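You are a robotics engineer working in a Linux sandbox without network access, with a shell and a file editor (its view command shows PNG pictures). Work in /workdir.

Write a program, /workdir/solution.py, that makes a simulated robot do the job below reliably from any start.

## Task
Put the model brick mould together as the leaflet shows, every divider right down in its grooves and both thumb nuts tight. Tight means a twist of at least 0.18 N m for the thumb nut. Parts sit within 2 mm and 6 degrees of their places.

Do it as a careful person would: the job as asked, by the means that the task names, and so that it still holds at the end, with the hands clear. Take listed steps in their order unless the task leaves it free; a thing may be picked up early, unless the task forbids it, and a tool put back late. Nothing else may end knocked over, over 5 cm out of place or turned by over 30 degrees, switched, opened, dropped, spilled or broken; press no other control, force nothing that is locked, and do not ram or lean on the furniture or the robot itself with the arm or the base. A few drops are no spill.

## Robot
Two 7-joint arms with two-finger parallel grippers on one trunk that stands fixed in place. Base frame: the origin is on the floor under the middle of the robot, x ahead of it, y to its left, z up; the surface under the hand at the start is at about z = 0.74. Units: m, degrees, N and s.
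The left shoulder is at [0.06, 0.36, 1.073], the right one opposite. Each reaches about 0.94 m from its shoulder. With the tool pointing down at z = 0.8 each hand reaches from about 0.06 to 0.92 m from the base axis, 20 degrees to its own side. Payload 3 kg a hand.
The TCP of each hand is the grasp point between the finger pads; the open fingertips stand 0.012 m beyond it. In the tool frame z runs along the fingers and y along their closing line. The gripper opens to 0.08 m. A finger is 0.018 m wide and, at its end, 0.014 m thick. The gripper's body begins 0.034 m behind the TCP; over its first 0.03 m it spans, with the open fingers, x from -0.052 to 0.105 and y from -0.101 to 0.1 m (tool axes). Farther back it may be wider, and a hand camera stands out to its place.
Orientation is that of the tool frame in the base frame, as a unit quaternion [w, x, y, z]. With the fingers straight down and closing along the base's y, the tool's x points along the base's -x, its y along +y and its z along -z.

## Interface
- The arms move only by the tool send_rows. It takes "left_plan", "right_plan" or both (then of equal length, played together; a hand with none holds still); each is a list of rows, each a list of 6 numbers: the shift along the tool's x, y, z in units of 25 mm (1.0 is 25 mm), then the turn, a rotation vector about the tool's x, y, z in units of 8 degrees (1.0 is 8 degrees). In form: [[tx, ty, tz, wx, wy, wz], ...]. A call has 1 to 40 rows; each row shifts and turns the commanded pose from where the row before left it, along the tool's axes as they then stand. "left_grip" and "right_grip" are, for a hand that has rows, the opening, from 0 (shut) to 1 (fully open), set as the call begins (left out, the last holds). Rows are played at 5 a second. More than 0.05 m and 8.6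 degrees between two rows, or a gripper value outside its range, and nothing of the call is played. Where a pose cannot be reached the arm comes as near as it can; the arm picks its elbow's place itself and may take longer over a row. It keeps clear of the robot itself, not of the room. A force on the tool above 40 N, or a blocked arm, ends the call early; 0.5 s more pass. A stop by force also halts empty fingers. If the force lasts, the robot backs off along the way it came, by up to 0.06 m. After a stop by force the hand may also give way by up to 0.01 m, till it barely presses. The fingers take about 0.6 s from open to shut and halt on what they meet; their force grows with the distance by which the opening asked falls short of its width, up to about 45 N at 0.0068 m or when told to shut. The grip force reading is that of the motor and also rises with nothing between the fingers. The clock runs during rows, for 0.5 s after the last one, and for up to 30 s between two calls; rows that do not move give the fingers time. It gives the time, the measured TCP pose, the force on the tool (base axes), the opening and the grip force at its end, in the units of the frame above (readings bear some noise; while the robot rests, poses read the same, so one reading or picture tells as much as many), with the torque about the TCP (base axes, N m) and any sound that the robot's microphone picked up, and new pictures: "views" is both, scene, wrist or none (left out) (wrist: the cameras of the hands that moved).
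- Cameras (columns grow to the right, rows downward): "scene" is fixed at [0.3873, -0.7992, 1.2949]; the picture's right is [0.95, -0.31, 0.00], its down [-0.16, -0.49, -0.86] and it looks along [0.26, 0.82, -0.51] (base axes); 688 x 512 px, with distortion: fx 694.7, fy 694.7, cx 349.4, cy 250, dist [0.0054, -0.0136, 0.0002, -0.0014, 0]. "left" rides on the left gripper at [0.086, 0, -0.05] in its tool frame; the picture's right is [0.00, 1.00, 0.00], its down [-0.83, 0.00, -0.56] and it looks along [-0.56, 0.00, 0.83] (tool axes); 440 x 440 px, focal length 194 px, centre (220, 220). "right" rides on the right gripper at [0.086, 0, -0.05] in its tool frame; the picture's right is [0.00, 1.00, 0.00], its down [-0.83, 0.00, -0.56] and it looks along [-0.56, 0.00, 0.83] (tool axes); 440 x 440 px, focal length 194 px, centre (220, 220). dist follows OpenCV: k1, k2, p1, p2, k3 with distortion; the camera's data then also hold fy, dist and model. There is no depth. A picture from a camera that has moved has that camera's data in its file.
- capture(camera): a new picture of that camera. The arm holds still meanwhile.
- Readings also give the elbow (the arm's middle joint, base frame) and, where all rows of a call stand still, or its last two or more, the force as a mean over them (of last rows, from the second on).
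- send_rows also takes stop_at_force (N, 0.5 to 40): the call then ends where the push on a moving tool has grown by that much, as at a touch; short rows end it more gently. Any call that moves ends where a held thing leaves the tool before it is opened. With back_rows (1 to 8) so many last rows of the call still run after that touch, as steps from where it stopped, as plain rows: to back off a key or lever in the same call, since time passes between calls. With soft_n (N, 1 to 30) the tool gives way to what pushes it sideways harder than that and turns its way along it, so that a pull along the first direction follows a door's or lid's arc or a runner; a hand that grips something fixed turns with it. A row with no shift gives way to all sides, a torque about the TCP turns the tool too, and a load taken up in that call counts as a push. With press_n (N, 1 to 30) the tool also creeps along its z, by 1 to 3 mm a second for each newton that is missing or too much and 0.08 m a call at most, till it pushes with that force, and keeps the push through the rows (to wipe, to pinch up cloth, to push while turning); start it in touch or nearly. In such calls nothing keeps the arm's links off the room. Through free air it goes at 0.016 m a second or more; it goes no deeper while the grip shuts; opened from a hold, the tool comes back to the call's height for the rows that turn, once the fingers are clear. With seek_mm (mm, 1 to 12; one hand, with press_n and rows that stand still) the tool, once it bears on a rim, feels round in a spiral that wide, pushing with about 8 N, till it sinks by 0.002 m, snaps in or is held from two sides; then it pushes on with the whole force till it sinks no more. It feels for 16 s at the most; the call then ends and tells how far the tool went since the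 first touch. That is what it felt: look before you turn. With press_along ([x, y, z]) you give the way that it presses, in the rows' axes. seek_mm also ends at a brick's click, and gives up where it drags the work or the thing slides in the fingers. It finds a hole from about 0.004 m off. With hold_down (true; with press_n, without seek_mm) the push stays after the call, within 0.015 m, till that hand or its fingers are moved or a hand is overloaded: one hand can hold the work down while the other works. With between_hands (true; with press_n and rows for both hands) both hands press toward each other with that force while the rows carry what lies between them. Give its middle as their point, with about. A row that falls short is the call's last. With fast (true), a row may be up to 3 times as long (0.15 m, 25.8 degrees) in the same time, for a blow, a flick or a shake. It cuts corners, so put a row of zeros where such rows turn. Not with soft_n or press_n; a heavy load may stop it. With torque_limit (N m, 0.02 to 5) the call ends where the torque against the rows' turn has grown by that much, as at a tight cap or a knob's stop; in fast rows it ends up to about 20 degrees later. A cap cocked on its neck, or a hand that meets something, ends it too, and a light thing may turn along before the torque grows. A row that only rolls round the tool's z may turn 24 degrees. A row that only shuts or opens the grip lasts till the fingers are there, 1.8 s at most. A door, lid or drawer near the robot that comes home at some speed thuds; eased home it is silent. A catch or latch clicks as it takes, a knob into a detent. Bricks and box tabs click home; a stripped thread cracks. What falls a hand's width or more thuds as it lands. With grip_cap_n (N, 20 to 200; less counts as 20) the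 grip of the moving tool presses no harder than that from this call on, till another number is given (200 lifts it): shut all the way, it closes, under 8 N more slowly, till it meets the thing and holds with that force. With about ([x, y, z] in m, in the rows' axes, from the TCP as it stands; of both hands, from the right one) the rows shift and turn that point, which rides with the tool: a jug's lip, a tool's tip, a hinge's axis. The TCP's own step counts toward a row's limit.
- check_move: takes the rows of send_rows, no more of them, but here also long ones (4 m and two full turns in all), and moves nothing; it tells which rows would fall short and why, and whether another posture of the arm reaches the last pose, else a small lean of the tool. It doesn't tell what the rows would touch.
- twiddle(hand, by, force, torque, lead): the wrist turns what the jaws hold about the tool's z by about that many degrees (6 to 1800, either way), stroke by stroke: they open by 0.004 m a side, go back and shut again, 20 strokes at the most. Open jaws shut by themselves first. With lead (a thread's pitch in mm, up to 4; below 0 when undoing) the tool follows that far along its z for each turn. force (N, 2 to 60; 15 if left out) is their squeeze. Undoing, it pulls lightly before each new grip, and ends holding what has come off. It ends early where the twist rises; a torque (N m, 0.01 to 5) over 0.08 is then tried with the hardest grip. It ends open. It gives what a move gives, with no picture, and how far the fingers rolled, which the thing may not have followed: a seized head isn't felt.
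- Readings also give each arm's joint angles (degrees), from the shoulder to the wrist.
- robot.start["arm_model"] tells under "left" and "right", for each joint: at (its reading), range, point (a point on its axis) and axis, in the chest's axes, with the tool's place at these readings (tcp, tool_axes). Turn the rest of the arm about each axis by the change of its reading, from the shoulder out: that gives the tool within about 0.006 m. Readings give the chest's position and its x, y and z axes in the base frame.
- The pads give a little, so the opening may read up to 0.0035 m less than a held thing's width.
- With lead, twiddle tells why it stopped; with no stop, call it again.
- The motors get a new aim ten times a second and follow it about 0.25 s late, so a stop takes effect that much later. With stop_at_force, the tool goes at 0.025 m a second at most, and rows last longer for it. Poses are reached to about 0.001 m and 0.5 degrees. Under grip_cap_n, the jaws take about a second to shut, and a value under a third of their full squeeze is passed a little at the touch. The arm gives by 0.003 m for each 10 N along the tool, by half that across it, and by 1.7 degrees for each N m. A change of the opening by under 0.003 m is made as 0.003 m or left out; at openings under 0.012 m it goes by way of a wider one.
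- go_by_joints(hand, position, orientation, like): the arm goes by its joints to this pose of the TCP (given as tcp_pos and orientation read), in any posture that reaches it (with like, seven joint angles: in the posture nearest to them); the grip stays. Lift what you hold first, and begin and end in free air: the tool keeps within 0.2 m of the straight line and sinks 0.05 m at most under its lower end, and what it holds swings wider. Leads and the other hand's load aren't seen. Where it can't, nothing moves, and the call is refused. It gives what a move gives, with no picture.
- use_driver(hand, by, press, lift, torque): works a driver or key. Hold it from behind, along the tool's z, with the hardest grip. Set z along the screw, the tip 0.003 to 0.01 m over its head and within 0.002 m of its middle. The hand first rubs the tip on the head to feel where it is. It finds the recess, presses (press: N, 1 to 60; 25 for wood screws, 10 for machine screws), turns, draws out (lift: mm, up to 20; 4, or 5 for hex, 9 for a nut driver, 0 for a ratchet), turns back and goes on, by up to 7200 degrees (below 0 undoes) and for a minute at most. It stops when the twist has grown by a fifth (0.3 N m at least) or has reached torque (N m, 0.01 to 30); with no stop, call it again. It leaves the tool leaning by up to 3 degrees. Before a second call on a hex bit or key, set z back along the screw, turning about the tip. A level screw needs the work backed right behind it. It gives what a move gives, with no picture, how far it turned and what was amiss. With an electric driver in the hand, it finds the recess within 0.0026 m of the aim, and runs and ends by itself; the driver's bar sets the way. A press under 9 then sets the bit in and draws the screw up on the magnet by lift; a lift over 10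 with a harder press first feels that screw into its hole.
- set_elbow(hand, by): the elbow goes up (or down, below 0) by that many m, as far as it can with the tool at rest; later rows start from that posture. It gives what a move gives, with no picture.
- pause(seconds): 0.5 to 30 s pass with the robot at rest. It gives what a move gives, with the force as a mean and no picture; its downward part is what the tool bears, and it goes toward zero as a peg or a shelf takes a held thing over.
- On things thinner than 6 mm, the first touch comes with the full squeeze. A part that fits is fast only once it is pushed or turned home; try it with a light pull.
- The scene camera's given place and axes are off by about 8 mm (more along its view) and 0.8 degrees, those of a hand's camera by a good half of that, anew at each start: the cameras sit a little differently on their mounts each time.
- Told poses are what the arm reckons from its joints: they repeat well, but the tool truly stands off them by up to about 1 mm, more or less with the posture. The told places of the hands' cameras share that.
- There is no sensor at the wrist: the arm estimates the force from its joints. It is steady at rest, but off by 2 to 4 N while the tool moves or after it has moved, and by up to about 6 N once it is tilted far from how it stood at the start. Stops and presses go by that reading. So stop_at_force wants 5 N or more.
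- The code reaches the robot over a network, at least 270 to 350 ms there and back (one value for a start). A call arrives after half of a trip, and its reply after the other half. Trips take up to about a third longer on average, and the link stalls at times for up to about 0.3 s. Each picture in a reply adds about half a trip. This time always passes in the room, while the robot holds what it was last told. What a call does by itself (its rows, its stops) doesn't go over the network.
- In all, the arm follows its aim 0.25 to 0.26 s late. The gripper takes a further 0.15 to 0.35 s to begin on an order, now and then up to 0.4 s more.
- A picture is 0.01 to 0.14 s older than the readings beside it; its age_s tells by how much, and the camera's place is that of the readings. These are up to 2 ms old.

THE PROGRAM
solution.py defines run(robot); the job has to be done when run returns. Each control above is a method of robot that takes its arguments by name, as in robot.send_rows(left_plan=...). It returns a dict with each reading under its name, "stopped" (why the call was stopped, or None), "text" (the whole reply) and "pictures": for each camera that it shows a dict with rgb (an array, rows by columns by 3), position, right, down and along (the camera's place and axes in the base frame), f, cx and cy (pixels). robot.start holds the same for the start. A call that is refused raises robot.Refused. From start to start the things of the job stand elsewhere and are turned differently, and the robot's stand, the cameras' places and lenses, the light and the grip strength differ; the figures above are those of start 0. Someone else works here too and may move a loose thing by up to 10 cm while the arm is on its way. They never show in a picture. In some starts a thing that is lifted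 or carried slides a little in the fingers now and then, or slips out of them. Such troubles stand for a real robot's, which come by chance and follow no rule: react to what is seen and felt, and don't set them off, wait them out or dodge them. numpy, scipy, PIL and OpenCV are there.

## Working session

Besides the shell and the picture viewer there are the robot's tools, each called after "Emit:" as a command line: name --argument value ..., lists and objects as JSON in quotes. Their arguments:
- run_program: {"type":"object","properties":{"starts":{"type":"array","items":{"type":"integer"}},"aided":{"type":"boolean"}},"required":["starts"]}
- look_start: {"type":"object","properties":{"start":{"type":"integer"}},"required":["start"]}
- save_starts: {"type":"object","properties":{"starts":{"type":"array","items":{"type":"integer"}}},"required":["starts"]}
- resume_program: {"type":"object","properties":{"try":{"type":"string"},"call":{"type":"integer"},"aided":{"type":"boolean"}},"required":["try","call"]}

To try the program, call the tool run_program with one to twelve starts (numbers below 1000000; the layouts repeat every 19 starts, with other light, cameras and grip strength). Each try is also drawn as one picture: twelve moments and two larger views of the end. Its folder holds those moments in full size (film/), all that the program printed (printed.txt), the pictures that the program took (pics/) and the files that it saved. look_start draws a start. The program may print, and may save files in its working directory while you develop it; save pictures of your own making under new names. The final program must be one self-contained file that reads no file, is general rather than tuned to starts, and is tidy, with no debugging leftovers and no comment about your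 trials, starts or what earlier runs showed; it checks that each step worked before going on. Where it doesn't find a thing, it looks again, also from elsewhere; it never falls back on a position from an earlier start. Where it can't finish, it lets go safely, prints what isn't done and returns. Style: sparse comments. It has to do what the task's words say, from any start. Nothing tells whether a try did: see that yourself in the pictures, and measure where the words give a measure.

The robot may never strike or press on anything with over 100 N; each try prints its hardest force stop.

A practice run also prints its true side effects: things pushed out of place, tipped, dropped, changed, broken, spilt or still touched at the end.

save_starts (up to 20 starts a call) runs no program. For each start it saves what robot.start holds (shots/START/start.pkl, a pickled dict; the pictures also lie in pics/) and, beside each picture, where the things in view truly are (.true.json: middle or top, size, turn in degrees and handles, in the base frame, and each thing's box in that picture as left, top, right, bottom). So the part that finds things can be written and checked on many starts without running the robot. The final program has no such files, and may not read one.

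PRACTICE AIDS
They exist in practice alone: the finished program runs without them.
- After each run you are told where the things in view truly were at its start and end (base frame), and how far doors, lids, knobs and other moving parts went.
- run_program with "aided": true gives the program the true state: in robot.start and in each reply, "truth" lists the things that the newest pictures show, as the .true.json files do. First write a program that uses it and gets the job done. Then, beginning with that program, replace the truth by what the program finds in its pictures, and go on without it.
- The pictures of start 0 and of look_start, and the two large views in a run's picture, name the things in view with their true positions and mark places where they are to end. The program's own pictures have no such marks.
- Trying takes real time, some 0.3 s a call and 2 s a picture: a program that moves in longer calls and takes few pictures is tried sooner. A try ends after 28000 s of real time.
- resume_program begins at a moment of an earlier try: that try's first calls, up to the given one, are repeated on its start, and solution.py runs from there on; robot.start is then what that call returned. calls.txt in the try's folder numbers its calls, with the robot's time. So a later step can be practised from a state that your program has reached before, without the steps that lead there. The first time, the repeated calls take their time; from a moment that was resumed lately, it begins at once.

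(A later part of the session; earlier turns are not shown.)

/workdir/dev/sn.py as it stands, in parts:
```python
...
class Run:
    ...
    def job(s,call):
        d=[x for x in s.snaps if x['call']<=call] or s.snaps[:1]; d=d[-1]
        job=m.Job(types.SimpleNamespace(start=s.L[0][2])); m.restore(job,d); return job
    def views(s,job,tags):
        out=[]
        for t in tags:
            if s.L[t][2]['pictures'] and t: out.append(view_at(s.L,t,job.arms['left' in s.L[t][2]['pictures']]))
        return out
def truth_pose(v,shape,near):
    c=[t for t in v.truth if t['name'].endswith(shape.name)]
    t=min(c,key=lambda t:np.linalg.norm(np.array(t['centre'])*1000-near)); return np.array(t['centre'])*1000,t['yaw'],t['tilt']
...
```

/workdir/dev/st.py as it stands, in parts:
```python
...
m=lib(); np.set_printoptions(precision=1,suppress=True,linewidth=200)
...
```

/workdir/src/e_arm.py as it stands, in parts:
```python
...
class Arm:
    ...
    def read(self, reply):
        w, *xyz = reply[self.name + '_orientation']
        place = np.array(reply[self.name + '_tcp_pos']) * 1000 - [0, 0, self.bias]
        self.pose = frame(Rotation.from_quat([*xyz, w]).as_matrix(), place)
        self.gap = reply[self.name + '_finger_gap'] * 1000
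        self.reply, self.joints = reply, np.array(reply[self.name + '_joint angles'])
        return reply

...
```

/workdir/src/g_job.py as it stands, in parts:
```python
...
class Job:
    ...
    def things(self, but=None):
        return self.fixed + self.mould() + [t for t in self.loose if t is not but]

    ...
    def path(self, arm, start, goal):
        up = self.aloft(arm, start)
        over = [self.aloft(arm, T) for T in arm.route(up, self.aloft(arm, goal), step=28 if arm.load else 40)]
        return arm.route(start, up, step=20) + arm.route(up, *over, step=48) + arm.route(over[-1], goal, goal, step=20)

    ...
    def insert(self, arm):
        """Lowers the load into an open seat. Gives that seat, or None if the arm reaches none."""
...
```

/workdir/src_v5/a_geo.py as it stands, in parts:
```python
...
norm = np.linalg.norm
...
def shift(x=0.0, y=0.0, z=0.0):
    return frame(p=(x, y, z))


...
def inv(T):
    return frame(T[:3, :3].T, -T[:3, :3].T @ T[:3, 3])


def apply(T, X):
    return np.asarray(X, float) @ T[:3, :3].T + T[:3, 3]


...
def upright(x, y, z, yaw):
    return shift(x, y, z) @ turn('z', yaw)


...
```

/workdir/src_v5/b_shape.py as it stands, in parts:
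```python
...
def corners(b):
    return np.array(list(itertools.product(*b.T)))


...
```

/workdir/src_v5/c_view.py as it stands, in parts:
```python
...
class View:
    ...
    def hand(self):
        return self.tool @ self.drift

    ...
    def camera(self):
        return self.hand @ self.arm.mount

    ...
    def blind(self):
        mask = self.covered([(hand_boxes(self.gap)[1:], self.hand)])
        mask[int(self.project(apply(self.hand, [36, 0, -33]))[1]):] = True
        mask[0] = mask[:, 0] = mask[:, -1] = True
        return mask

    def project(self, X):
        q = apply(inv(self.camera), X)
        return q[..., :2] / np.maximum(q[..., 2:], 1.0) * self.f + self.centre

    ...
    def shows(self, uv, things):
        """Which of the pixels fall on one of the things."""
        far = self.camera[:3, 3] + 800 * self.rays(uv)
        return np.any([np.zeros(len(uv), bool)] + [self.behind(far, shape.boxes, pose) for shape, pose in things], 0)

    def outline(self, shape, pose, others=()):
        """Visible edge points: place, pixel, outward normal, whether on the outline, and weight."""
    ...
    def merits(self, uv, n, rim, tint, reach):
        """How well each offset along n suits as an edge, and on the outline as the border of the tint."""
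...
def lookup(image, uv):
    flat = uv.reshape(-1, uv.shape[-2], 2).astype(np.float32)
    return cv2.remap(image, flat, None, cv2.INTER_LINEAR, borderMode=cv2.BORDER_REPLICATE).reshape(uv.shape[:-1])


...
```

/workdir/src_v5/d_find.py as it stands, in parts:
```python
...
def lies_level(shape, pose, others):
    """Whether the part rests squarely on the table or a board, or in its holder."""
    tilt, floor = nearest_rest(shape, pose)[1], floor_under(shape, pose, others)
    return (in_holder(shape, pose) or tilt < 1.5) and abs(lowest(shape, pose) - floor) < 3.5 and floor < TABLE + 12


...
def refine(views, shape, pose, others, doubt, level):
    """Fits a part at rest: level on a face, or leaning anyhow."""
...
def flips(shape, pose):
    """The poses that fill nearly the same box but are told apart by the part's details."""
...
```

View /workdir/m1.png

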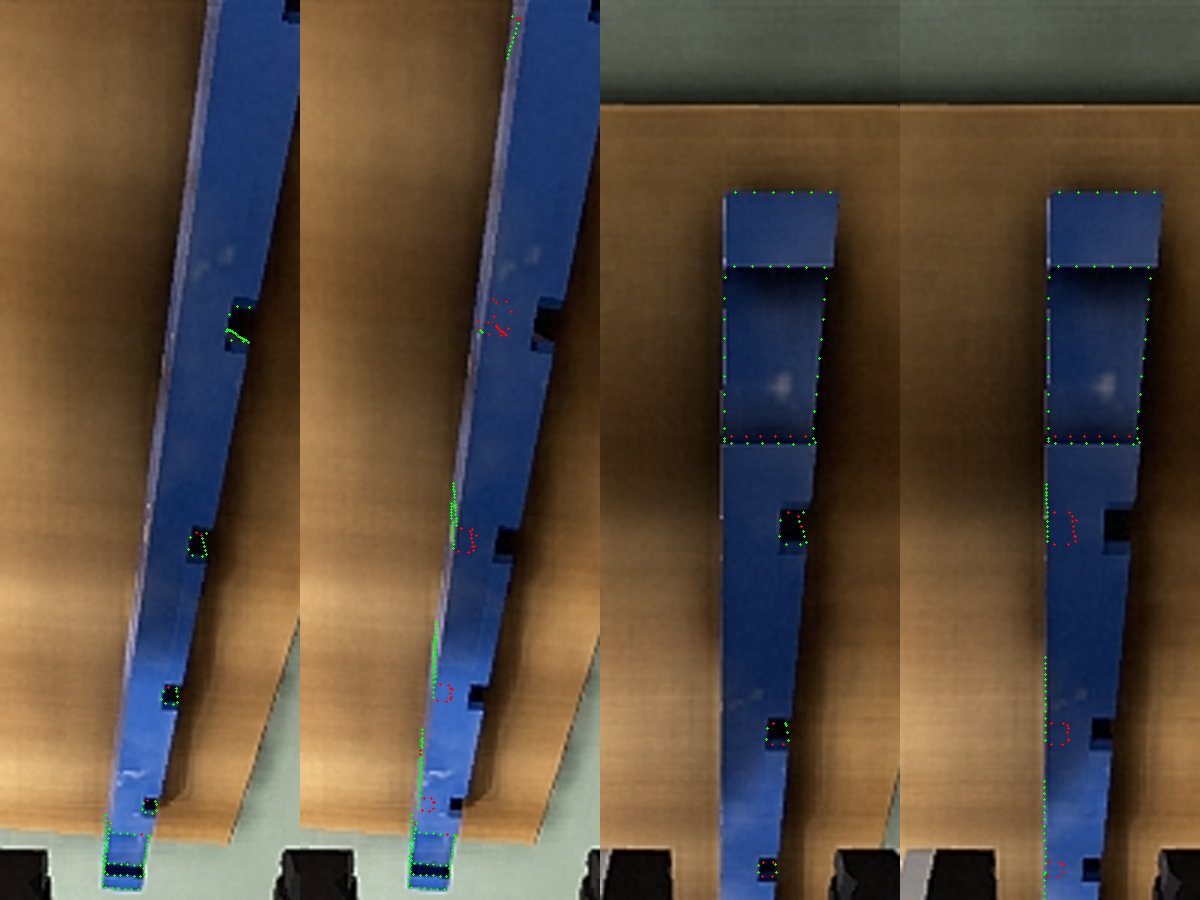

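```bash
cd /workdir; cat > dev/w1.py <<'E'
import sys,re,os; sys.path.insert(0,'/workdir/dev')
from sn import *
from multiprocessing import Pool
def ways(views, shape, poses, others, span=45, tol=0.8):
    slides, found = np.arange(-span, span + 0.1, 0.6), []
    for pose in poses:
        total = np.zeros(len(slides))
        for view in views:
            X, _, n, rim, share = view.outline(shape, pose, others)
            rim &= ~view.shows(view.project(X) + 2 * n, [(s, T) for s, T in others if s.tint == shape.tint])
            eye = m.apply(m.inv(pose), view.camera[:3, 3])
            ray, rims = (m.apply(m.inv(pose), X) - eye)[:, 1:], (shape.corners[:4] - eye)[:, 1:]
            detail = abs(ray @ (rims[:, ::-1] * [1, -1]).T).min(1) > tol * np.linalg.norm(ray, axis=1)
            if detail.any():
                uv = view.project(X[detail] + slides[:, None, None] * pose[:3, 0])
                merit = np.array([view.merits(at, n[detail], rim[detail], shape.tint, 1)[:, 2] for at in uv])
                total += (merit * (m.lookup(view.blind.astype(np.float32), uv) == 0)) @ share[detail]
        found.append((total.max(), pose @ m.shift(slides[total.argmax()])))
    return found
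def one(name):
    out=[]
    try: R=Run(name)
    except Exception as e: return out
    L=open(R.d+'/dbg.txt').read().split('\n')
    for i,l in enumerate(L):
        g=re.match(r'pick (rail|spine) \w+ (\d+)',l)
        if not g or not L[i+1].startswith('  near') or not L[i+2].startswith('  ways'): continue
        shape={'rail':m.RAIL,'spine':m.SPINE}[g[1]]; t=int(g[2]); job=R.job(t)
        t2=next(k for k in range(t+1,t+9) if R.L[k][2]['pictures']); V=R.views(job,[t,t2])
        if not V[0].truth: continue
        near=V[-1].hand[:3,3]
        try: c,yaw,tilt=truth_pose(V[1],shape,near)
        except Exception: continue
        if tilt>3: continue
        pose=m.upright(*c,yaw)@m.shift(*-shape.middle)
        others=[x for x in job.things() if not(isinstance(x,m.Thing) and np.linalg.norm(x.middle-c)<30)]
        level=m.lies_level(shape,pose,others); both=m.refine(V,shape,pose,others,1.5,level); P=m.flips(shape,both.pose)
        r=[name,t,g[1]]
        for f in (m.ways_round,ways,lambda *a:ways(*a,tol=1.3)):
            W=f(V,shape,P,others); r+=[round(W[0][0]),round(max(v for v,T in W[1:])),round((m.inv(both.pose)@W[0][1])[0,3])]
        out.append(r)
    return out
if __name__=='__main__':
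    names=[os.path.basename(d) for p in sys.argv[1:] for d in sorted(glob.glob('/workdir/runs/'+p))]
    rows=sum(Pool(2).map(one,names),[])
    for kind in('rail','spine'):
        A=np.array([r[3:] for r in rows if r[2]==kind]); print(kind,len(A))
        for k in range(3):
            d=A[:,3*k]-A[:,3*k+1]; print('  margin',np.sort(d)[:6],np.median(d),'own',np.percentile(A[:,3*k],[5,50]),'slid',(abs(A[:,3*k+2])>8).sum())
    for r in rows:
        if min(r[3]-r[4],r[6]-r[7])<8: print(r)
E
export OMP_NUM_THREADS=1 OPENBLAS_NUM_THREADS=1; time python dev/w1.py '019*' '022*' '025*' '027*' '028*'
```

```text
rail 69
  margin [-53 -46 -36 -27 -26 -17] 27.0 own [33.2 75. ] slid 1
  margin [-6 -5 -4 -1 -1  0] 6.0 own [ 5.8 18. ] slid 0
  margin [-4 -4 -3 -2 -2  1] 6.0 own [ 1.6 16. ] slid 0
spine 32
  margin [21 25 27 33 39 45] 64.5 own [60.5 81.5] slid 0
  margin [0 0 2 2 3 3] 6.0 own [3.5 8. ] slid 0
  margin [0 0 0 0 0 0] 0.0 own [0. 0.] slid 31
['019_start55', 37, 'spine', 72, 15, -1, 2, 2, -1, 0, 0, -45]
['019_start55', 54, 'spine', 61, 34, 0, 9, 6, 0, 0, 0, -44]
['019_start55', 99, 'rail', 74, 45, 0, 14, 11, 0, 12, 10, 1]
['019_start55', 130, 'rail', 75, 50, 0, 16, 14, 0, 15, 9, 0]
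['019_start57', 52, 'spine', 60, 13, 0, 8, 2, 0, 0, 0, -45]
['019_start57', 76, 'rail', 78, 50, 0, 17, 12, 0, 16, 12, 0]
['019_start57', 117, 'rail', 77, 55, 0, 14, 15, 0, 14, 12, 0]
['019_start58', 207, 'rail', 85, 102, 0, 21, 13, 0, 8, 4, 0]
['019_start58', 225, 'rail', 57, 24, 0, 11, 11, 0, 12, 8, 0]
['019_start59', 36, 'spine', 84, 20, 0, 6, 3, 0, 0, 0, -45]
['019_start59', 52, 'spine', 74, 35, 0, 10, 4, 0, 0, 0, -45]
['019_start59', 90, 'rail', 27, 53, 0, 1, 2, 0, 0, 2, 0]
['019_start60', 79, 'rail', 74, 53, 0, 17, 11, 0, 18, 11, 0]
['019_start60', 112, 'rail', 41, 18, 0, 20, 14, 0, 15, 12, 0]
['019_start60', 118, 'rail', 74, 49, 0, 18, 12, 0, 16, 12, 0]
['022_start61', 37, 'spine', 90, 14, 0, 8, 2, 0, 0, 0, -45]
['022_start61', 94, 'rail', 88, 58, 0, 21, 14, 0, 20, 12, 0]
['022_start62', 50, 'spine', 85, 18, 0, 6, 2, 0, 0, 0, -45]
['022_start62', 108, 'rail', 77, 50, 0, 22, 18, 0, 17, 11, 0]
['022_start63', 61, 'rail', 62, 41, 0, 13, 12, 1, 12, 10, 0]
['022_start63', 84, 'rail', 69, 43, 0, 16, 10, 0, 13, 8, 0]
['025_start63', 37, 'spine', 65, 40, 0, 13, 6, 0, 0, 0, -45]
['025_start63', 61, 'rail', 69, 46, 0, 16, 14, 0, 14, 9, 0]
['025_start63', 84, 'rail', 73, 48, 0, 16, 10, 0, 14, 11, 0]
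['025_start64', 65, 'rail', 73, 40, 0, 18, 12, 0, 15, 9, 0]
['025_start64', 96, 'rail', 71, 42, 0, 12, 7, 0, 10, 7, 0]
['025_start65', 36, 'spine', 91, 11, 0, 7, 2, 0, 0, 0, -45]
['025_start65', 60, 'rail', 71, 38, 0, 19, 13, 0, 19, 11, 0]
['025_start66', 37, 'spine', 95, 16, 0, 9, 2, 0, 0, 0, -45]
['025_start66', 52, 'spine', 97, 17, 0, 7, 1, 0, 0, 0, -45]
['025_start66', 67, 'spine', 97, 21, 0, 5, 3, 0, 0, 0, -45]
['025_start66', 91, 'rail', 66, 31, 0, 16, 10, 0, 16, 11, 0]
['025_start66', 143, 'rail', 64, 37, 0, 18, 14, 0, 11, 8, 0]
['025_start66', 216, 'rail', 75, 56, 0, 23, 16, 0, 14, 9, 0]
['027_start67', 37, 'spine', 90, 17, 0, 9, 2, 0, 0, 0, -45]
['027_start67', 84, 'rail', 75, 47, 0, 23, 17, 0, 19, 12, 0]
['027_start68', 36, 'spine', 77, 21, 1, 3, 3, 1, 0, 0, -45]
['027_start68', 60, 'rail', 67, 56, 0, 16, 10, 0, 16, 11, 0]
['027_start69', 37, 'spine', 80, 18, 0, 6, 3, 0, 0, 0, -45]
['027_start69', 61, 'rail', 70, 37, 0, 17, 15, 1, 16, 14, 1]
['027_start69', 78, 'rail', 63, 27, 0, 16, 12, 0, 13, 9, 0]
['027_start70', 37, 'spine', 84, 4, 0, 8, 2, 0, 0, 0, -45]
['027_start72', 60, 'rail', 64, 31, 0, 7, 11, 1, 4, 7, 1]
['027_start72', 99, 'rail', 59, 48, 0, 15, 10, 0, 12, 8, 0]
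['027_start72', 134, 'rail', 70, 52, 0, 21, 15, 0, 9, 4, 0]
['028_start73', 37, 'spine', 92, 14, 0, 8, 1, 0, 0, 0, -45]
['028_start73', 106, 'rail', 100, 136, 0, 36, 25, 0, 16, 10, 0]
['028_start73', 118, 'rail', 98, 125, 0, 38, 30, 0, 16, 11, 0]
['028_start74', 62, 'rail', 68, 45, 0, 14, 12, 0, 16, 11, 0]
['028_start74', 91, 'rail', 69, 44, 0, 15, 13, 0, 14, 13, 0]
['028_start75', 37, 'spine', 92, 19, 0, 6, 2, 0, 0, 0, -45]
['028_start75', 104, 'rail', 91, 99, 0, 50, 22, 0, 18, 10, 0]
['028_start76', 36, 'spine', 81, 14, 0, 4, 1, 0, 0, 0, -45]
['028_start76', 95, 'rail', 77, 54, 0, 17, 13, 0, 15, 9, 0]
['028_start77', 36, 'spine', 73, 16, 0, 6, 1, 0, 0, 0, -45]
['028_start78', 36, 'spine', 74, 29, 0, 9, 4, -1, 3, 0, 0]
['028_start78', 60, 'rail', 8, 54, 39, 5, -2, 0, -4, -2, 0]
['028_start78', 66, 'rail', 21, 74, 0, -3, 2, 0, -3, 1, 0]
['028_start78', 72, 'rail', 28, 30, 0, 1, 7, 0, -1, 3, 0]
['028_start78', 88, 'rail', 96, 70, 0, 28, 21, 0, 23, 14, 0]
['028_start78', 95, 'rail', 82, 95, 0, 32, 18, 0, 18, 10, 0]
['028_start78', 125, 'rail', 82, 55, 0, 18, 13, 0, 14, 12, 0]
['028_start79', 37, 'spine', 96, 18, 0, 7, 2, 0, 0, 0, -45]
['028_start79', 61, 'rail', 73, 49, 0, 15, 12, 0, 16, 11, 0]
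['028_start79', 90, 'rail', 77, 49, 0, 18, 14, 0, 18, 12, 0]
['028_start80', 36, 'spine', 72, 17, 0, 4, 2, 0, 0, 0, -45]
['028_start80', 64, 'rail', 75, 52, 0, 18, 11, 0, 18, 10, 0]
['028_start80', 87, 'rail', 81, 49, 0, 18, 12, 0, 14, 10, 0]
real	1m51.867s
user	3m18.469s
sys	0m1.835s
```

```bash
cd /workdir; wc -l src/*.py; cat dev/mk.sh; ls; cat src/d_find.py
```

```text
   65 src/a_geo.py
  222 src/b_shape.py
  299 src/c_view.py
  270 src/d_find.py
  162 src/e_arm.py
  173 src/f_plan.py
  616 src/g_job.py
 1807 total
#!/bin/bash
# mk.sh extra-files: builds solution.py from src plus dev extras
cd /workdir; cat src/*.py "$@" > solution.py; python3 -m py_compile solution.py
__pycache__
dev
m1.png
m2.png
m3.png
m4.png
pics
runs
shots
solution.py
src
src_v1
src_v2
src_v3
src_v4
src_v5
start0
tab.py


# ---------------------------------------------------------------- finding things

def plan_view(views, tint, z):
    """The tint laid flat on the height z in cells of 4 mm, from -1 to 1, and 0 where it wasn't seen."""
    X = lattice((380, -720, z), (1100, 720, z), 4)[:, :, 0]
    total, count = np.zeros((2, *X.shape[:2]), np.float32)
    for view in views:
        uv = view.project(X)
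        seen = lookup(view.blind.astype(np.float32), uv) == 0
        total, count = total + seen * (2 * lookup(view.tints[tint], uv) - 1), count + seen
    return X, total / np.maximum(count, 1)


def match_flat(X, picture, template, yaws, allowed):
    """The best place for a template, given as a function of its own x and y."""
    cells, best = lattice((-220, -220, 0), (220, 220, 0), 4)[:, :, 0], (-1, None)
    for yaw in yaws:
        kernel = template(*np.moveaxis(apply(turn('z', -yaw), cells), -1, 0)[:2]).astype(np.float32)
        kernel /= 2 * np.where(kernel > 0, (kernel > 0).sum(), (kernel < 0).sum())
        score = cv2.filter2D(picture, -1, kernel, borderType=cv2.BORDER_CONSTANT) * allowed
        k = np.unravel_index(score.argmax(), score.shape)
        if score[k] > best[0]:
            best = score[k], upright(*X[k][:2], TABLE, yaw)
    return best


def find_slab(views, shape, tint, near, radius):
    """Score and rough pose of a flat rectangular thing."""
    X, picture = plan_view(views, tint, TABLE + shape.boxes[0, 1, 2] * 0.75)

    def template(x, y):
        out = np.maximum(abs(x) - shape.bounds[1, 0], abs(y) - shape.bounds[1, 1])
        return 1.0 * ((out < 0) & (out > -45)) - ((out > 0) & (out < 20))

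    return match_flat(X, picture, template, range(-180, 0, 2), norm(X[..., :2] - near[:2], axis=2) < radius)


def find_leaflet(views, plate):
    """Pose of the leaflet's leaning face, from the line where it stands on the table."""
    X, picture = plan_view(views, 'grey', TABLE)

    def template(x, y):
        return ((abs(y) < 200) & (x > -22) & (x < 34)) * np.sign(x + 0.01) - ((abs(abs(y) - 225) < 15) & (abs(x - 10) < 10))

    score, foot = match_flat(X, picture, template, range(-20, 21, 2), X[..., 0] > plate[0, 3] + 90)
    return score, foot @ shift(-4) @ turn('y', 34)


def stain(view, tint, known):
    """For each pixel: 1 where the tint shows unexplained, -1 where it is absent, 0 where nothing can be told."""
    t = 2 * view.tints[tint] - 1
    t = np.where(view.covered([(s.boxes, T) for s, T in known if isinstance(s, Part)]), np.maximum(t, -0.2), t)
    t = np.where(view.covered([(s.boxes, T) for s, T in known if s.tint == tint]), -0.2, t)
    return np.where(view.blind, 0, t).astype(np.float32)


def nearest_rest(shape, pose):
    """The same pose laid level on the nearest face, and the angle to it."""
    angle, k = min((slant(pose @ inv(T)), k) for k, T in enumerate(shape.rests))
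    R = turn('z', heading(pose @ inv(shape.rests[k]))) @ shape.rests[k]
    return shift(*apply(pose, shape.middle)) @ R @ shift(*-shape.middle), angle


def apart(shape, A, B, foot=False):
    """The greatest way that a point of the part, or of its foot's middle line, goes between two poses."""
    X = [[0, 0, 0], [0, 0, 27]] if shape is NUT else shape.corners * [1, not foot, not foot]
    return norm(apply(A, X) - apply(B, X), axis=1).max()


def lowest(shape, pose):
    return apply(pose, shape.points)[:, 2].min()


def floor_under(shape, pose, others):
    """Height of the level surface that the part would come to rest on."""
    X, level = apply(pose, shape.points[::3]), TABLE
    for other, T in others:
        if slant(T) < 3 and other is not DESK:
            P = apply(inv(T), X)[:, None, :2]
            under = ((P > other.boxes[:, 0, :2]) & (P < other.boxes[:, 1, :2])).all(2).sum(0) > 3
            tops = other.boxes[under, 1, 2] + T[2, 3]
            level = max([level, *tops[tops < max(X[:, 2].min() + 5, TABLE + 19 * (other in (BOARD, PLATE)))]])
    return level


def lies_level(shape, pose, others):
    """Whether the part rests squarely on the table or a board, or in its holder."""
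    tilt, floor = nearest_rest(shape, pose)[1], floor_under(shape, pose, others)
    return (in_holder(shape, pose) or tilt < 1.5) and abs(lowest(shape, pose) - floor) < 3.5 and floor < TABLE + 12


def in_holder(shape, pose):
    return shape in HOLDERS and slant(pose) < 10 and abs(pose[2, 3] - TABLE - 10) < 5


def refine(views, shape, pose, others, doubt, level):
    """Fits a part at rest: level on a face, or leaning anyhow."""
    if level:
        pose = nearest_rest(shape, pose)[0]
        pose = shift(z=floor_under(shape, pose, others) - lowest(shape, pose)) @ pose
        pose = shift(z=2 * in_holder(shape, pose)) @ pose
        lean = 1.0 if in_holder(shape, pose) else 0.1
        pivot = shift(*apply(pose, shape.middle))
        sigma = [doubt, doubt, 0.7, lean, lean / 4, np.degrees(doubt / max(shape.lever))]
        pivot = pivot @ turn('z', heading(pose))
    else:
        pivot, sigma = pose @ shift(*shape.middle), np.r_[[doubt] * 3, np.degrees(doubt / shape.lever)]
    if in_holder(shape, pose):
        others = [*others, (HOLDERS[shape], pose)]
    fit = align(views, [(shape, np.eye(4))], pose, others, pivot, sigma)
    if shape is NUT and 10 < slant(fit.pose) < 170:
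        return fit._replace(pose=fit.pose @ turn('z', np.degrees(np.arctan2(fit.pose[2, 1], fit.pose[2, 0]))))
    return fit


def guesses(views, stains, shape, seeds, tidy):
    """Poses whose silhouettes best cover the stains: on each face, and turned anyhow. Upright alone if `tidy`."""
    rng, found = np.random.default_rng(2), []
    spread = np.r_[4, 4, 3, np.minimum(np.degrees(5 / shape.lever), 12)]
    spread[:2] += shape.lever.max() / 15
    shown = (shape.skin + shape.middle)[:, 2] > (10 if tidy and shape in HOLDERS else -1)
    skin, normals = shape.skin[shown].astype(np.float32), shape.normals[shown]
    blurred = [[cv2.GaussianBlur(s, (0, 0), width) for s in stains] for width in (3, 1.2)]
    faces = {tuple(max(tuple((T @ twin)[2, :3].round()) for twin in shape.twins)): T for T in shape.rests}
    for rest in [np.eye(4)] if tidy else [*faces.values(), None, None, None]:
        base = np.eye(3) if rest is None else rest[:3, :3]

        def rotations(q):
            return Rotation.from_euler('z', q[:, 6:], degrees=True).as_matrix() @ base @ Rotation.from_rotvec(
                q[:, 3:6], degrees=True).as_matrix()

        def score(q, level):
            R = rotations(q)
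            P = skin @ R.transpose(0, 2, 1) + q[:, None, :3]
            total = -100 * np.maximum(TABLE - 1 - P[..., 2].min(1), 0)
            for view, picture in zip(views, blurred[level > 2]):
                ray = view.camera[:3, 3] - q[:, :3]
                facing = np.einsum('nij,ni->nj', R, ray / norm(ray, axis=1, keepdims=True)) @ normals.T
                total += (np.maximum(facing, 0) * lookup(picture, view.project(P))).sum(1) / len(views)
            return total if rest is None else total - 6 * np.degrees(np.arccos(np.clip(R[:, 2] @ base[2], -1, 1)))

        first = np.c_[seeds[rng.integers(len(seeds), size=1200)], np.zeros((1200, 3)), rng.uniform(0, 360, 1200)]
        if rest is None:
            first[:, 3:6] = Rotation.random(1200, random_state=rng).as_rotvec(degrees=True)
        q, value = anneal(score, first, np.r_[spread, 0], rng, 7)
        found.append((value, frame(rotations(q[None])[0], q[:3]) @ shift(*-shape.middle)))
    return sorted(found, key=lambda f: -f[0])


def best_reading(views, shape, poses, others, doubt, tidy):
    """The best supported of these poses; a part more likely stands upright or lies level than leans."""
    fits = []
    for pose in poses:
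        tilt = nearest_rest(shape, pose)[1]
        if tilt < 25 or tidy:
            fit = refine(views, shape, pose, others, doubt, True)
            fits.append((fit.evidence * (1.1 if slant(fit.pose) < 10 else 1), fit))
        if not tidy and (tilt > 3 or fit.quality < 0.6):
            fit = refine(views, shape, pose, others, doubt, False)
            fits.append((fit.evidence * 0.85, fit))
    return max(fits, key=lambda f: f[0])[1]


def flips(shape, pose):
    """The poses that fill nearly the same box but are told apart by the part's details."""
    size, turns = shape.bounds[1] - shape.bounds[0], [np.eye(4)]
    for R in Rotation.create_group('O').as_matrix():
        T = shape.about_middle(frame(R))
        if abs(abs(R) @ size - size).max() < 7 and not any(
                np.allclose(T, S @ twin, atol=1e-6) for S in turns for twin in shape.twins):
            turns.append(T)
    return [pose @ T for T in turns]


def ways_round(views, shape, poses, others, span=45):
    """How well a long part's ends, slots and notches show in each pose, slid along its length to suit them best."""
    slides, half, found = np.arange(-span, span + 0.1, 0.6), (shape.bounds[1] - shape.bounds[0]) / 2, []
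    for pose in poses:
        total = np.zeros(len(slides))
        for view in views:
            X, _, n, rim, share = view.outline(shape, pose, others)
            rim &= ~view.shows(view.project(X) + 2 * n, [(s, T) for s, T in others if s.tint == shape.tint])
            detail = (abs(apply(inv(pose), X) - shape.middle) < half - 0.1)[:, 1:].any(1)
            if detail.any():
                uv = view.project(X[detail] + slides[:, None, None] * pose[:3, 0])
                merit = np.array([view.merits(at, n[detail], rim[detail], shape.tint, 1)[:, 2] for at in uv])
                total += (merit * (lookup(view.blind.astype(np.float32), uv) == 0)) @ share[detail]
        found.append((total.max(), pose @ shift(slides[total.argmax()])))
    return found


def better_reading(views, shape, fit, others, level=False):
    """Another pose, turned round or slid along, that the pictures bear out clearly better than this fit, or None."""
    poses = flips(shape, fit.pose)
    if shape.long:
        (own, pose), *rivals = ways_round(views, shape, poses, others)
        note('  ways', round(own), round((inv(fit.pose) @ pose)[0, 3]), [round(v) for v, T in rivals])  # dbg
        pose = max((own + 20, pose), *rivals, key=lambda w: w[0])[1]
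        return pose if apart(shape, fit.pose, pose) > 8 else None
    rival = max((refine(views, shape, T, others, 1.5, level) for T in poses[1:]), key=lambda f: f.evidence, default=fit)
    return rival.pose if rival.evidence > 1.12 * fit.evidence else None


def spine_on_plate(views, plate, known):
    """The spine shares the plate's colour, so there it is sought by its edges alone. Gives its pose, or None."""
    starts = [(upright(0, y, DECK + (2 if roll else 14.5), yaw), roll)
              for roll, y, yaw in itertools.product((0, 90), range(-48, 49, 16), range(-30, 31, 15))]
    starts += [(shift(0, y - roll / 4, DECK + 9), roll) for y in (-25, 0, 25) for roll in (-45, -20, 0, 20, 45)]
    fits = [align(views, [(SPINE, np.eye(4))], plate @ T @ turn('x', roll) @ shift(*-SPINE.middle), known, plate @ T,
                  [3, 8, 1.5, 3, 0.5, 7], (16, 6)) for T, roll in starts]
    poses = [T for fit in sorted(fits, key=lambda f: -f.quality)[:16] for T in flips(SPINE, fit.pose)]
    score, pose = max(ways_round(views, SPINE, poses, known, 108), key=lambda w: w[0])
    note('on plate', score, apply(pose, SPINE.middle), slant(pose))  # dbg
    return refine(views, SPINE, pose, known, 2, False).pose if score > 30 else None


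def credible(shape, fit, others):
    """Whether the part is where this fit has it. A fair fit must also rest neither in mid-air nor inside something."""
    X = apply(fit.pose, shape.skin + shape.middle)
    inside = max((depth(apply(inv(T), X), s.boxes) < -1.5).mean() for s, T in others if s not in HOLDERS.values())
    rests = inside < 0.2 and clearance([(shape, fit.pose)], others) < 4
    printed = shape.tint == 'grey' and clearance([(shape, fit.pose)], [(s, T) for s, T in others if s is LEAFLET]) < 10
    return fit.quality > (0.33 if rests else 0.6) and not printed


def read_part(views, shape, poses, others, tidy):
    """The fit that the edges bear out best, from these rough poses."""
    fit = best_reading(views, shape, poses, others, 3, tidy)
    poses = [T for T in flips(shape, fit.pose) if slant(T) < 20 or not tidy]
    if shape.long:
        ways = ways_round(views, shape, poses, others)
        note('  ways', [(round(v), round(slant(T)), round((inv(P) @ T)[0, 3])) for (v, T), P in zip(ways, poses)])  # dbg
        poses = [max(ways, key=lambda w: w[0])[1]]
    return best_reading(views, shape, poses, others, 2, tidy)


def find_parts(views, shapes, centre, radius, known, count, tidy=False):
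    """Up to so many parts of these shapes of one tint about the centre, apart from the known things.

    With `tidy` they are taken to stand upright.
    """
    X = lattice((*(centre[:2] - radius), TABLE + 1), (*(centre[:2] + radius), TABLE + 78), 2.5)
    pixels, found = [view.project(X).astype(np.float32) for view in views], []
    open_ = np.all([apply(inv(T), X)[..., 0] < -3 for s, T in known if s is LEAFLET] + [X[..., 2] > 0], 0)
    for _ in range(count + 2):
        stains = [stain(view, shapes[0].tint, known) for view in views]
        votes = np.array([lookup(s, uv) for s, uv in zip(stains, pixels)])
        filled = (votes.sum(0) > 1.4) & (votes.min(0) > -0.5) & open_
        seeds = X[filled]
        if len(found) == count or len(seeds) < 10:
            break
        top, spot = max(((value, apply(pose, shape.middle)) for shape in shapes for value, pose in guesses(
            views, stains, shape, seeds, tidy)[:1]), key=lambda g: g[0])
        readings = []
        for shape in shapes:
            options = guesses(views, stains, shape, seeds[np.argsort(norm(seeds - spot, axis=1))[:200]], tidy)
            poses = [pose for value, pose in options[:5] if value > max(0.5 * top, 40)]
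            if poses:
                readings.append((read_part(views, shape, poses, known, tidy), shape))
        open_[filled] &= norm(seeds - spot, axis=1) > 15
        if readings:
            fit, shape = max(readings, key=lambda r: r[0].evidence)
            note('found', shape.name, apply(fit.pose, shape.middle), '%.0f top %.0f q %.2f' % (slant(fit.pose), top, fit.quality))  # dbg
            open_[filled] &= depth(apply(inv(fit.pose), seeds), shape.bounds[None]) > 4
            if credible(shape, fit, known):
                found.append(Thing(shape, fit.pose))
                known = [*known, found[-1]]
    return found
```

```bash
cd /workdir; cat src/g_job.py | head -330
```

```text
# ---------------------------------------------------------------- the job

CENTRE = np.array([680.0, 40, 750])
BENCH = np.array([470.0, 30, TABLE])
PLATE_Z = TABLE + 2
TORQUE = 0.3  # N m; well over the 0.18 wanted, as the wrist's reading is rough
LEAD = 1.25
SCREWING_Z = PLATE_Z + DECK + DIVIDER.bounds[1, 2] + 19


class Job:
    def __init__(self, robot):
        self.robot = robot
        self.arms = [Arm(robot, 'right'), Arm(robot, 'left')]
        self.plate = self.leaflet = None
        self.fixed = [(DESK, shift(z=TABLE))]
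        self.loose, self.built = [], []
        self.todo = list(SEATS)
        self.last_seen, self.missed, self.unmet = None, [], []

    def mould(self):
        return [(shape, self.plate @ T) for shape, T in [(PLATE, np.eye(4)), *self.built]] if self.plate is not None else []

    def things(self, but=None):
        return self.fixed + self.mould() + [t for t in self.loose if t is not but]

    def seats(self, shape):
        return [T for s, T in self.todo if s is shape]

    def known(self, shape):
        return [t for t in self.loose if t.shape is shape]

    def spine_sways(self):
        """The spine may lean in its groove until a divider holds it."""
        shapes = [shape for shape, _ in self.built]
        return SPINE in shapes and DIVIDER not in shapes

    def other(self, arm):
        return self.arms[arm is self.arms[0]]

    # ---- moving about

    def aloft(self, arm, hand):
        """The nearest pose at which hand and load clear everything on the table."""
        bodies = hand_at(hand, 80) + ([(arm.load.shape, hand @ arm.load.pose)] if arm.load else [])
        X = np.concatenate([apply(T, corners(b)) for s, T in bodies for b in s.boxes])
        ceiling = max([TABLE + 57] + [apply(T, s.corners)[:, 2].max() for s, T in self.things() if s is not LEAFLET]) + 15
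        move = shift(z=max(0, ceiling - X[:, 2].min()))
        if self.leaflet is not None:
            move[0, 3] = -max(0, apply(inv(self.leaflet) @ move, X)[:, 0].max() + 12) / self.leaflet[0, 0]
        return move @ hand

    def path(self, arm, start, goal):
        up = self.aloft(arm, start)
        over = [self.aloft(arm, T) for T in arm.route(up, self.aloft(arm, goal), step=28 if arm.load else 40)]
        return arm.route(start, up, step=20) + arm.route(up, *over, step=48) + arm.route(over[-1], goal, goal, step=20)

    def travel(self, arm, goal, grip=None):
        if arm.wound_up() and not arm.can_follow(self.path(arm, arm.aim, goal)):
            arm.unwind()
        poses = self.path(arm, arm.aim, goal)
        leg = 4 if max(slant(T @ DOWN) for T in poses) > 35 else 40
        for i in range(0, len(poses), leg):
            arrived = arm.play(poses[i:i + leg], grip=grip)
            arm.tuck()
            if not arrived:
                raise Setback(f'the {arm.name} hand did not get there')

    def park(self, arm):
        if norm((arm.aim - arm.home)[:3, 3]) > 20:
            self.travel(arm, arm.home)

    def look_from(self, arm, hand, grip=None):
        """Takes a picture from as near this pose as the arm gets."""
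        self.park(self.other(arm))
        excess = wrap(arm.posture(hand)[3] - arm.middle_yaw(hand))
        hand = shift(*hand[:3, 3]) @ turn('z', np.clip(excess, -140, 140) - excess) @ frame(hand[:3, :3])
        hand = self.aloft(arm, hand)
        for _ in range(60):
            if arm.slack(hand) < 12:
                hand = shift(*(5 * (arm.shoulder - hand[:3, 3]) / norm((arm.shoulder - hand[:3, 3])[:2]))[:2]) @ hand
        self.travel(arm, hand, grip)
        return arm.look()

    def survey(self, arm, centre, distance):
        yaws = sorted((-75, 0, 75), key=lambda yaw: abs(yaw - arm.posture(arm.aim)[3]))
        yaws = [yaws[0], 0, -yaws[0]] if yaws[0] else [75, 0, -75]
        return [self.look_from(arm, viewpoint([*centre[:2], TABLE + 10], yaw, distance), None if arm.load else 80) for yaw in yaws]

    # ---- finding things

    def fit_mould(self, views, pose, doubt, others=()):
        pose = upright(*pose[:2, 3], PLATE_Z, heading(pose))
        swaying = int(self.spine_sways())
        others = [*self.loose, *others, *((shape, pose @ T) for shape, T in self.built[:swaying])]
        return align(views, [(PLATE, np.eye(4)), *self.built[swaying:]], pose, others, pose,
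                     [doubt, doubt, 0.7, 0.1, 0.1, doubt / 2.5], (12, 5) if doubt > 2 else (5,))

    def register(self, view, doubt, others=()):
        """Corrects the picture's pose so that the mould appears where it is believed to be."""
        fit = self.fit_mould([view], self.plate, doubt, others)
        view.drift = inv(view.tool) @ self.plate @ inv(fit.pose) @ view.hand
        return fit.quality > 0.12

    def find_mould(self, arm):
        """Looks for the plate afresh, from further off."""
        for shift_by, yaw in ((0, 0), (-60, 40), (60, -40)):
            view = self.look_from(arm, viewpoint(CENTRE + [0, shift_by, 0], yaw, 330))
            view.load = [tuple(arm.load)] if arm.load else []
            score, pose = find_slab([view], PLATE, 'mould', CENTRE, 300)
            fit = self.fit_mould([view], pose if pose[:3, 0] @ self.plate[:3, 0] > 0 else pose @ HALF, 4)
            note('mould', fit.pose[:3, 3], heading(fit.pose), score, fit.quality)  # dbg
            if score > 0.5 and fit.quality > 0.1:
                self.plate = fit.pose
                return
        raise Setback('the mould plate is not to be seen')

    def set_up(self, arm):
        """Learns how this hand's camera sits, from the fingers and the plate. Gives the wide picture."""
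        for attempt in range(4):
            arm.mount = MOUNT
            wide = self.look_from(arm, viewpoint(CENTRE + [0, 50 * (-1) ** attempt * (attempt > 1), 0], 0, 330), 80)
            arm.table_colour = np.log(np.median(wide.smooth[:120], (0, 1)) + 4)
            rough_mount(wide)
            score, plate = find_slab([wide], PLATE, 'grey', CENTRE, 300)
            if score < 0.5:
                continue
            self.plate = plate = self.fit_mould([wide], plate, 4).pose
            s = -arm.side
            views = [self.look_from(arm, viewpoint(plate[:3, 3] + [x, s * y, 16], s * yaw, distance, pitch), gap)
                     for x, y, yaw, distance, pitch, gap in ((-20, 0, 0, 190, 0, 80), (-20, -40, -45, 190, -10, 40),
                                                             (0, -40, 30, 160, -25, 80), (0, -40, 90, 170, -25, 80))]
            match_readings([wide, *views])
            self.plate = self.fit_mould([wide], plate, 4).pose
            for view in views:
                self.register(view, 5)
            plate = calibrate(views, self.plate)
            arm.bias += plate[2, 3] - PLATE_Z
            arm.aim = views[-1].tool
            fits = [self.fit_mould([view], plate, 0.5) for view in views]
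            note('setup', arm.name, score, plate[:3, 3], heading(plate), untwist(inv(MOUNT) @ arm.mount), arm.skew, np.array([f.quality for f in fits]))  # dbg
            if min(f.quality for f in fits) > 0.1:
                self.plate = fits[0].pose
                return wide
        raise Setback('the mould plate is not to be seen')

    def collect(self, views, shapes, centre, radius, tidy=False):
        """Adds the missing parts of these shapes that the pictures show to the loose ones."""
        for tint in dict.fromkeys(shape.tint for shape in shapes):
            kinds = [shape for shape in PARTS if shape.tint == tint and self.seats(shape)]
            missing = sum(len(self.seats(s)) - len(self.known(s)) for s in kinds)
            if missing > 0:
                self.loose += find_parts(views, kinds, centre, radius, self.things(), missing, tidy)

    def confirm(self, views, centre, radius):
        """Forgets the loose parts about the centre that the pictures no longer show in their places."""
        for part in [t for t in self.loose if norm((t.middle - centre)[:2]) < radius]:
            others = self.things(part)
            quality = refine(views, *part, others, 2, lies_level(*part, others)).quality
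            note('  confirm', part.shape.name, part.middle, quality)  # dbg
            if quality < 0.25:
                self.loose.remove(part)

    def explore(self):
        pictures, boards = [], []
        for arm in self.arms:
            self.park(self.other(arm))
            wide = self.set_up(arm)
            pictures.append(wide)
            self.leaflet = find_leaflet(pictures, self.plate)[1]
            near = self.plate[:3, 3] + [0, 285 * arm.side, 0]
            near[0] = 710
            views = self.survey(arm, near, 270)
            pictures += views
            score, board = find_slab(views, BOARD, 'wood', near, 200)
            fit = align(views, [(BOARD, np.eye(4))], board, [], board, [3, 3, 0.3, 0.05, 0.05, 1.5])
            note('board', score, fit.pose[:3, 3], heading(fit.pose), fit.quality)  # dbg
            if score > 0.5:
                self.fixed.append((BOARD, upright(*fit.pose[:2, 3], TABLE, heading(fit.pose))))
            boards.append((views, fit.pose[:3, 3]))
        self.leaflet = find_leaflet(pictures, self.plate)[1]
        self.fixed.append((LEAFLET, self.leaflet))
        note('leaflet', self.leaflet[:3, 3], heading(self.leaflet))  # dbg
        for views, centre in boards[::-1]:
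            self.collect(views, PARTS[1:] + PARTS[:1], centre, 170, True)
        self.fixed += [(HOLDERS[t.shape], t.pose) for t in self.loose if in_holder(*t)]

    def search(self, shape, enough):
        """Looks round the table, beginning where the part was last, till enough of its kind are known."""
        x, y = self.plate[:2, 3]
        places = [(self.last_seen, 210)] * (self.last_seen is not None)
        places += [(T[:3, 3], 270) for s, T in self.fixed if s is BOARD][::-1 if shape in HOLDERS else 1]
        places += [(self.plate[:3, 3], 240)] + [(np.array([480, y + dy, 0]), 270) for dy in (0, -280, 280)]
        places += [(np.array([700, y + dy, 0]), 270) for dy in (-480, 480)]
        for centre, distance in places:
            if len(self.known(shape)) >= enough:
                break
            note('search', shape.name, centre)  # dbg
            arm = self.arms[int(centre[1] > 20)]
            views = self.survey(arm, centre, distance)
            self.confirm(views, centre, 0.6 * distance)
            self.collect(views, [shape, *PARTS], centre, 0.7 * distance)
            if shape is SPINE and not self.known(SPINE) and norm((centre - self.plate[:3, 3])[:2]) < 70:
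                self.plate = self.fit_mould(views, self.plate, 4).pose
                pose = spine_on_plate(views, self.plate, self.things())
                self.loose += [Thing(SPINE, pose)] * (pose is not None)
        self.last_seen = None

    def lose(self, part, why):
        self.loose.remove(part)
        self.last_seen = part.middle
        raise Setback(f'the {part.shape.name} {why}')

    # ---- handling

    def pick(self, arm, part, grasp):
        shape, others = part.shape, self.things(part)
        level = lies_level(shape, part.pose, others)
        hand = part.pose @ grasp.reach
        above = upright(*hand[:3, 3] + [0, 0, 60], arm.posture(hand)[3]) @ DOWN
        for back in (62, 0):
            views = [self.look_from(arm, above @ shift(-back), max(grasp.opening, 40))]
            first = refine(views, shape, part.pose, others, 3.5 if level else 2, level)
            note('pick', shape.name, arm.name, views[0].tag, level, 'q %.2f' % first.quality, offset(shape, part.pose, first.pose), 'hand', arm.posture(hand), 'open', grasp.opening, grasp.hold[:3, 3])  # dbg
            if first.quality > 0.2:
                break
        if first.quality < 0.12:
            self.lose(part, 'is not where it was')
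        self.travel(arm, first.pose @ grasp.reach @ shift(z=-28), grasp.opening)
        views.append(arm.look())
        second = refine(views[1:], shape, first.pose, others, 2, level)
        both = refine(views, shape, first.pose, others, 1.5, level)
        note('  near', 'q %.2f %.2f' % (second.quality, both.quality), offset(shape, first.pose, second.pose), offset(shape, first.pose, both.pose))  # dbg
        if second.quality < 0.15 or apart(shape, first.pose, second.pose) > 4:
            self.lose(part, 'has been moved')
        rival = better_reading(views, shape, both, others, level)
        if rival is not None:
            part.pose = rival
            raise Setback(f'the {shape.name} lies the other way round')
        moved, part.pose = apart(shape, part.pose, both.pose), both.pose
        hand = part.pose @ grasp.reach
        if moved > 4 and (clearance(hand_at(hand, grasp.opening), others) < 0.3 or arm.slack(hand) < 2):
            raise Setback(f'the {shape.name} needs another grasp')
        arm.move(hand @ shift(z=-22), step=10)
        left = arm.feel(hand @ shift(z=-4 * grasp.thin), 3)
        if grasp.thin and left < 4:
            left = arm.feel(shift(z=-1) @ hand, 0.8)
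        held = left < 4 and arm.shut(grasp.width)
        note('  shut', arm.pose[2, 3] - hand[2, 3], arm.gap)  # dbg
        if not held:
            arm.grip(grasp.opening)
            self.missed += [hand]
            self.lose(part, 'was missed')
        self.loose.remove(part)
        self.missed = []
        arm.load, arm.grasp = Thing(shape, inv(grasp.hold)), grasp

    def drag(self, part):
        plan, self.missed = best_drag(self.arms, part, self.things(part)), []
        if plan is None:
            self.lose(part, 'is out of reach')
        arm, hand, way = plan
        self.park(self.other(arm))
        self.travel(arm, shift(z=22) @ hand, 0)
        left = arm.feel(shift(z=-4) @ hand)
        note('drag', part.shape.name, arm.name, arm.posture(hand), way[:3, 3], 'left %.1f' % left)  # dbg
        arm.go(way @ arm.aim, step=3, press_n=7, press_along=(-arm.aim[2, :3]).tolist())
        arm.move(shift(z=25) @ arm.aim, step=6)
        part.pose = way @ part.pose
        self.lose(part, 'had to be pulled into the open')

    def measure_load(self, arm, view):
        """Finds how the part sits in the fingers, where it may have slid or swung."""
        shape, view.load = arm.load.shape, []
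        pose = view.hand @ inv(arm.grasp.hold)
        pivot = view.hand @ shift(z=6) @ turn('y', np.degrees(np.arctan2(-view.hand[2, 0], -view.hand[2, 2])))
        sideways = 0.4 + arm.grasp.thin + 2 * (not arm.grasp.fitting)
        sigmas = [sideways, 0.3, 2.2, 0.5, 1.8, 0.1 if shape is NUT else 0.8], [sideways + 0.3, 0.6, 4, 2, 12, 2]
        fit = align([view], [(shape, np.eye(4))], pose, self.mould(), pivot, sigmas[0])
        note('  load', view.tag, untwist(inv(pivot) @ fit.pose @ inv(pose) @ pivot), 'q %.2f' % fit.quality)  # dbg
        if fit.quality < 0.35:
            swung = align([view], [(shape, np.eye(4))], pose, self.mould(), pivot, sigmas[1])
            note('  swung', view.tag, untwist(inv(pivot) @ swung.pose @ inv(pose) @ pivot), 'q %.2f' % swung.quality)  # dbg
            if swung.quality > max(fit.quality + 0.15, 0.3):
                fit, arm.grasp = swung, arm.grasp._replace(hold=inv(swung.pose) @ view.hand)
        arm.load.pose = inv(view.hand) @ fit.pose
        view.load = [tuple(arm.load)]

    def measure_both(self, arm, views):
        """Fits the load and the mould in the same picture, so that the camera's errors cancel."""
        dump(self, 'both', arm, views)  # dbg
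        self.measure_load(arm, views[-1])
        fit = self.fit_mould(views, self.plate, 2.5)
        note('  plate', untwist(inv(self.plate) @ fit.pose), 'q %.2f' % fit.quality, *versus(views[-1], fit.pose, arm.load.shape, views[-1].hand @ arm.load.pose))  # dbg
        if fit.quality > 0.12:
            self.plate = fit.pose
        return fit.quality > 0.12

    def put_down(self, arm):
        """Sets the load on the free table in front, where both hands reach it."""
        shape = arm.load.shape
        self.travel(arm, self.aloft(arm, arm.aim))
        self.measure_load(arm, arm.look())
        held, options = arm.load.pose, []
        for rest, yaw, dx, dy in itertools.product(shape.rests, range(0, 360, 30), (0, -40, 40), range(-180, 181, 60)):
            pose = shift(*BENCH + [dx, dy, 0]) @ turn('z', yaw) @ rest @ shift(*-shape.middle)
            pose = shift(z=TABLE - apply(pose, shape.corners)[:, 2].min()) @ pose
            hand = pose @ inv(held)
            if slant(hand @ DOWN) < 50:
                options.append((strain(arm, hand) + slant(hand @ DOWN) + 0.1 * (abs(dx) + abs(dy)) + 15 * abs(pose[0, 0]), pose))
        around = self.things()[1:]
        pose = next((pose for _, pose in sorted(options, key=lambda o: o[0]) if clearance(
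            [(shape, pose), *hand_at(pose @ inv(held), 80)], around, 20) >= 20), None)
        if pose is None:
            raise Setback('there is no room to put a part down')
        hand = pose @ inv(held)
        self.travel(arm, shift(z=14) @ hand)
        left = arm.feel(shift(z=-6) @ hand)
        note('down', shape.name, pose[:3, 3], slant(pose), arm.posture(hand), 'left %.1f' % left)  # dbg
        arm.let_go(min(80, arm.grasp.width + 16))
        self.loose.append(Thing(shape, pose))
        arm.move(arm.aim @ shift(z=-30), step=10)

    def best_take(self, giver, shape, grasp, tried=()):
        return best_take(self.other(giver), shape, grasp, self.plate, self.seats(shape), self.mould(), tried)

    def plan_meeting(self, giver):
        """The other hand's grasp and the part's pose for a hand-over that both arms can follow."""
```

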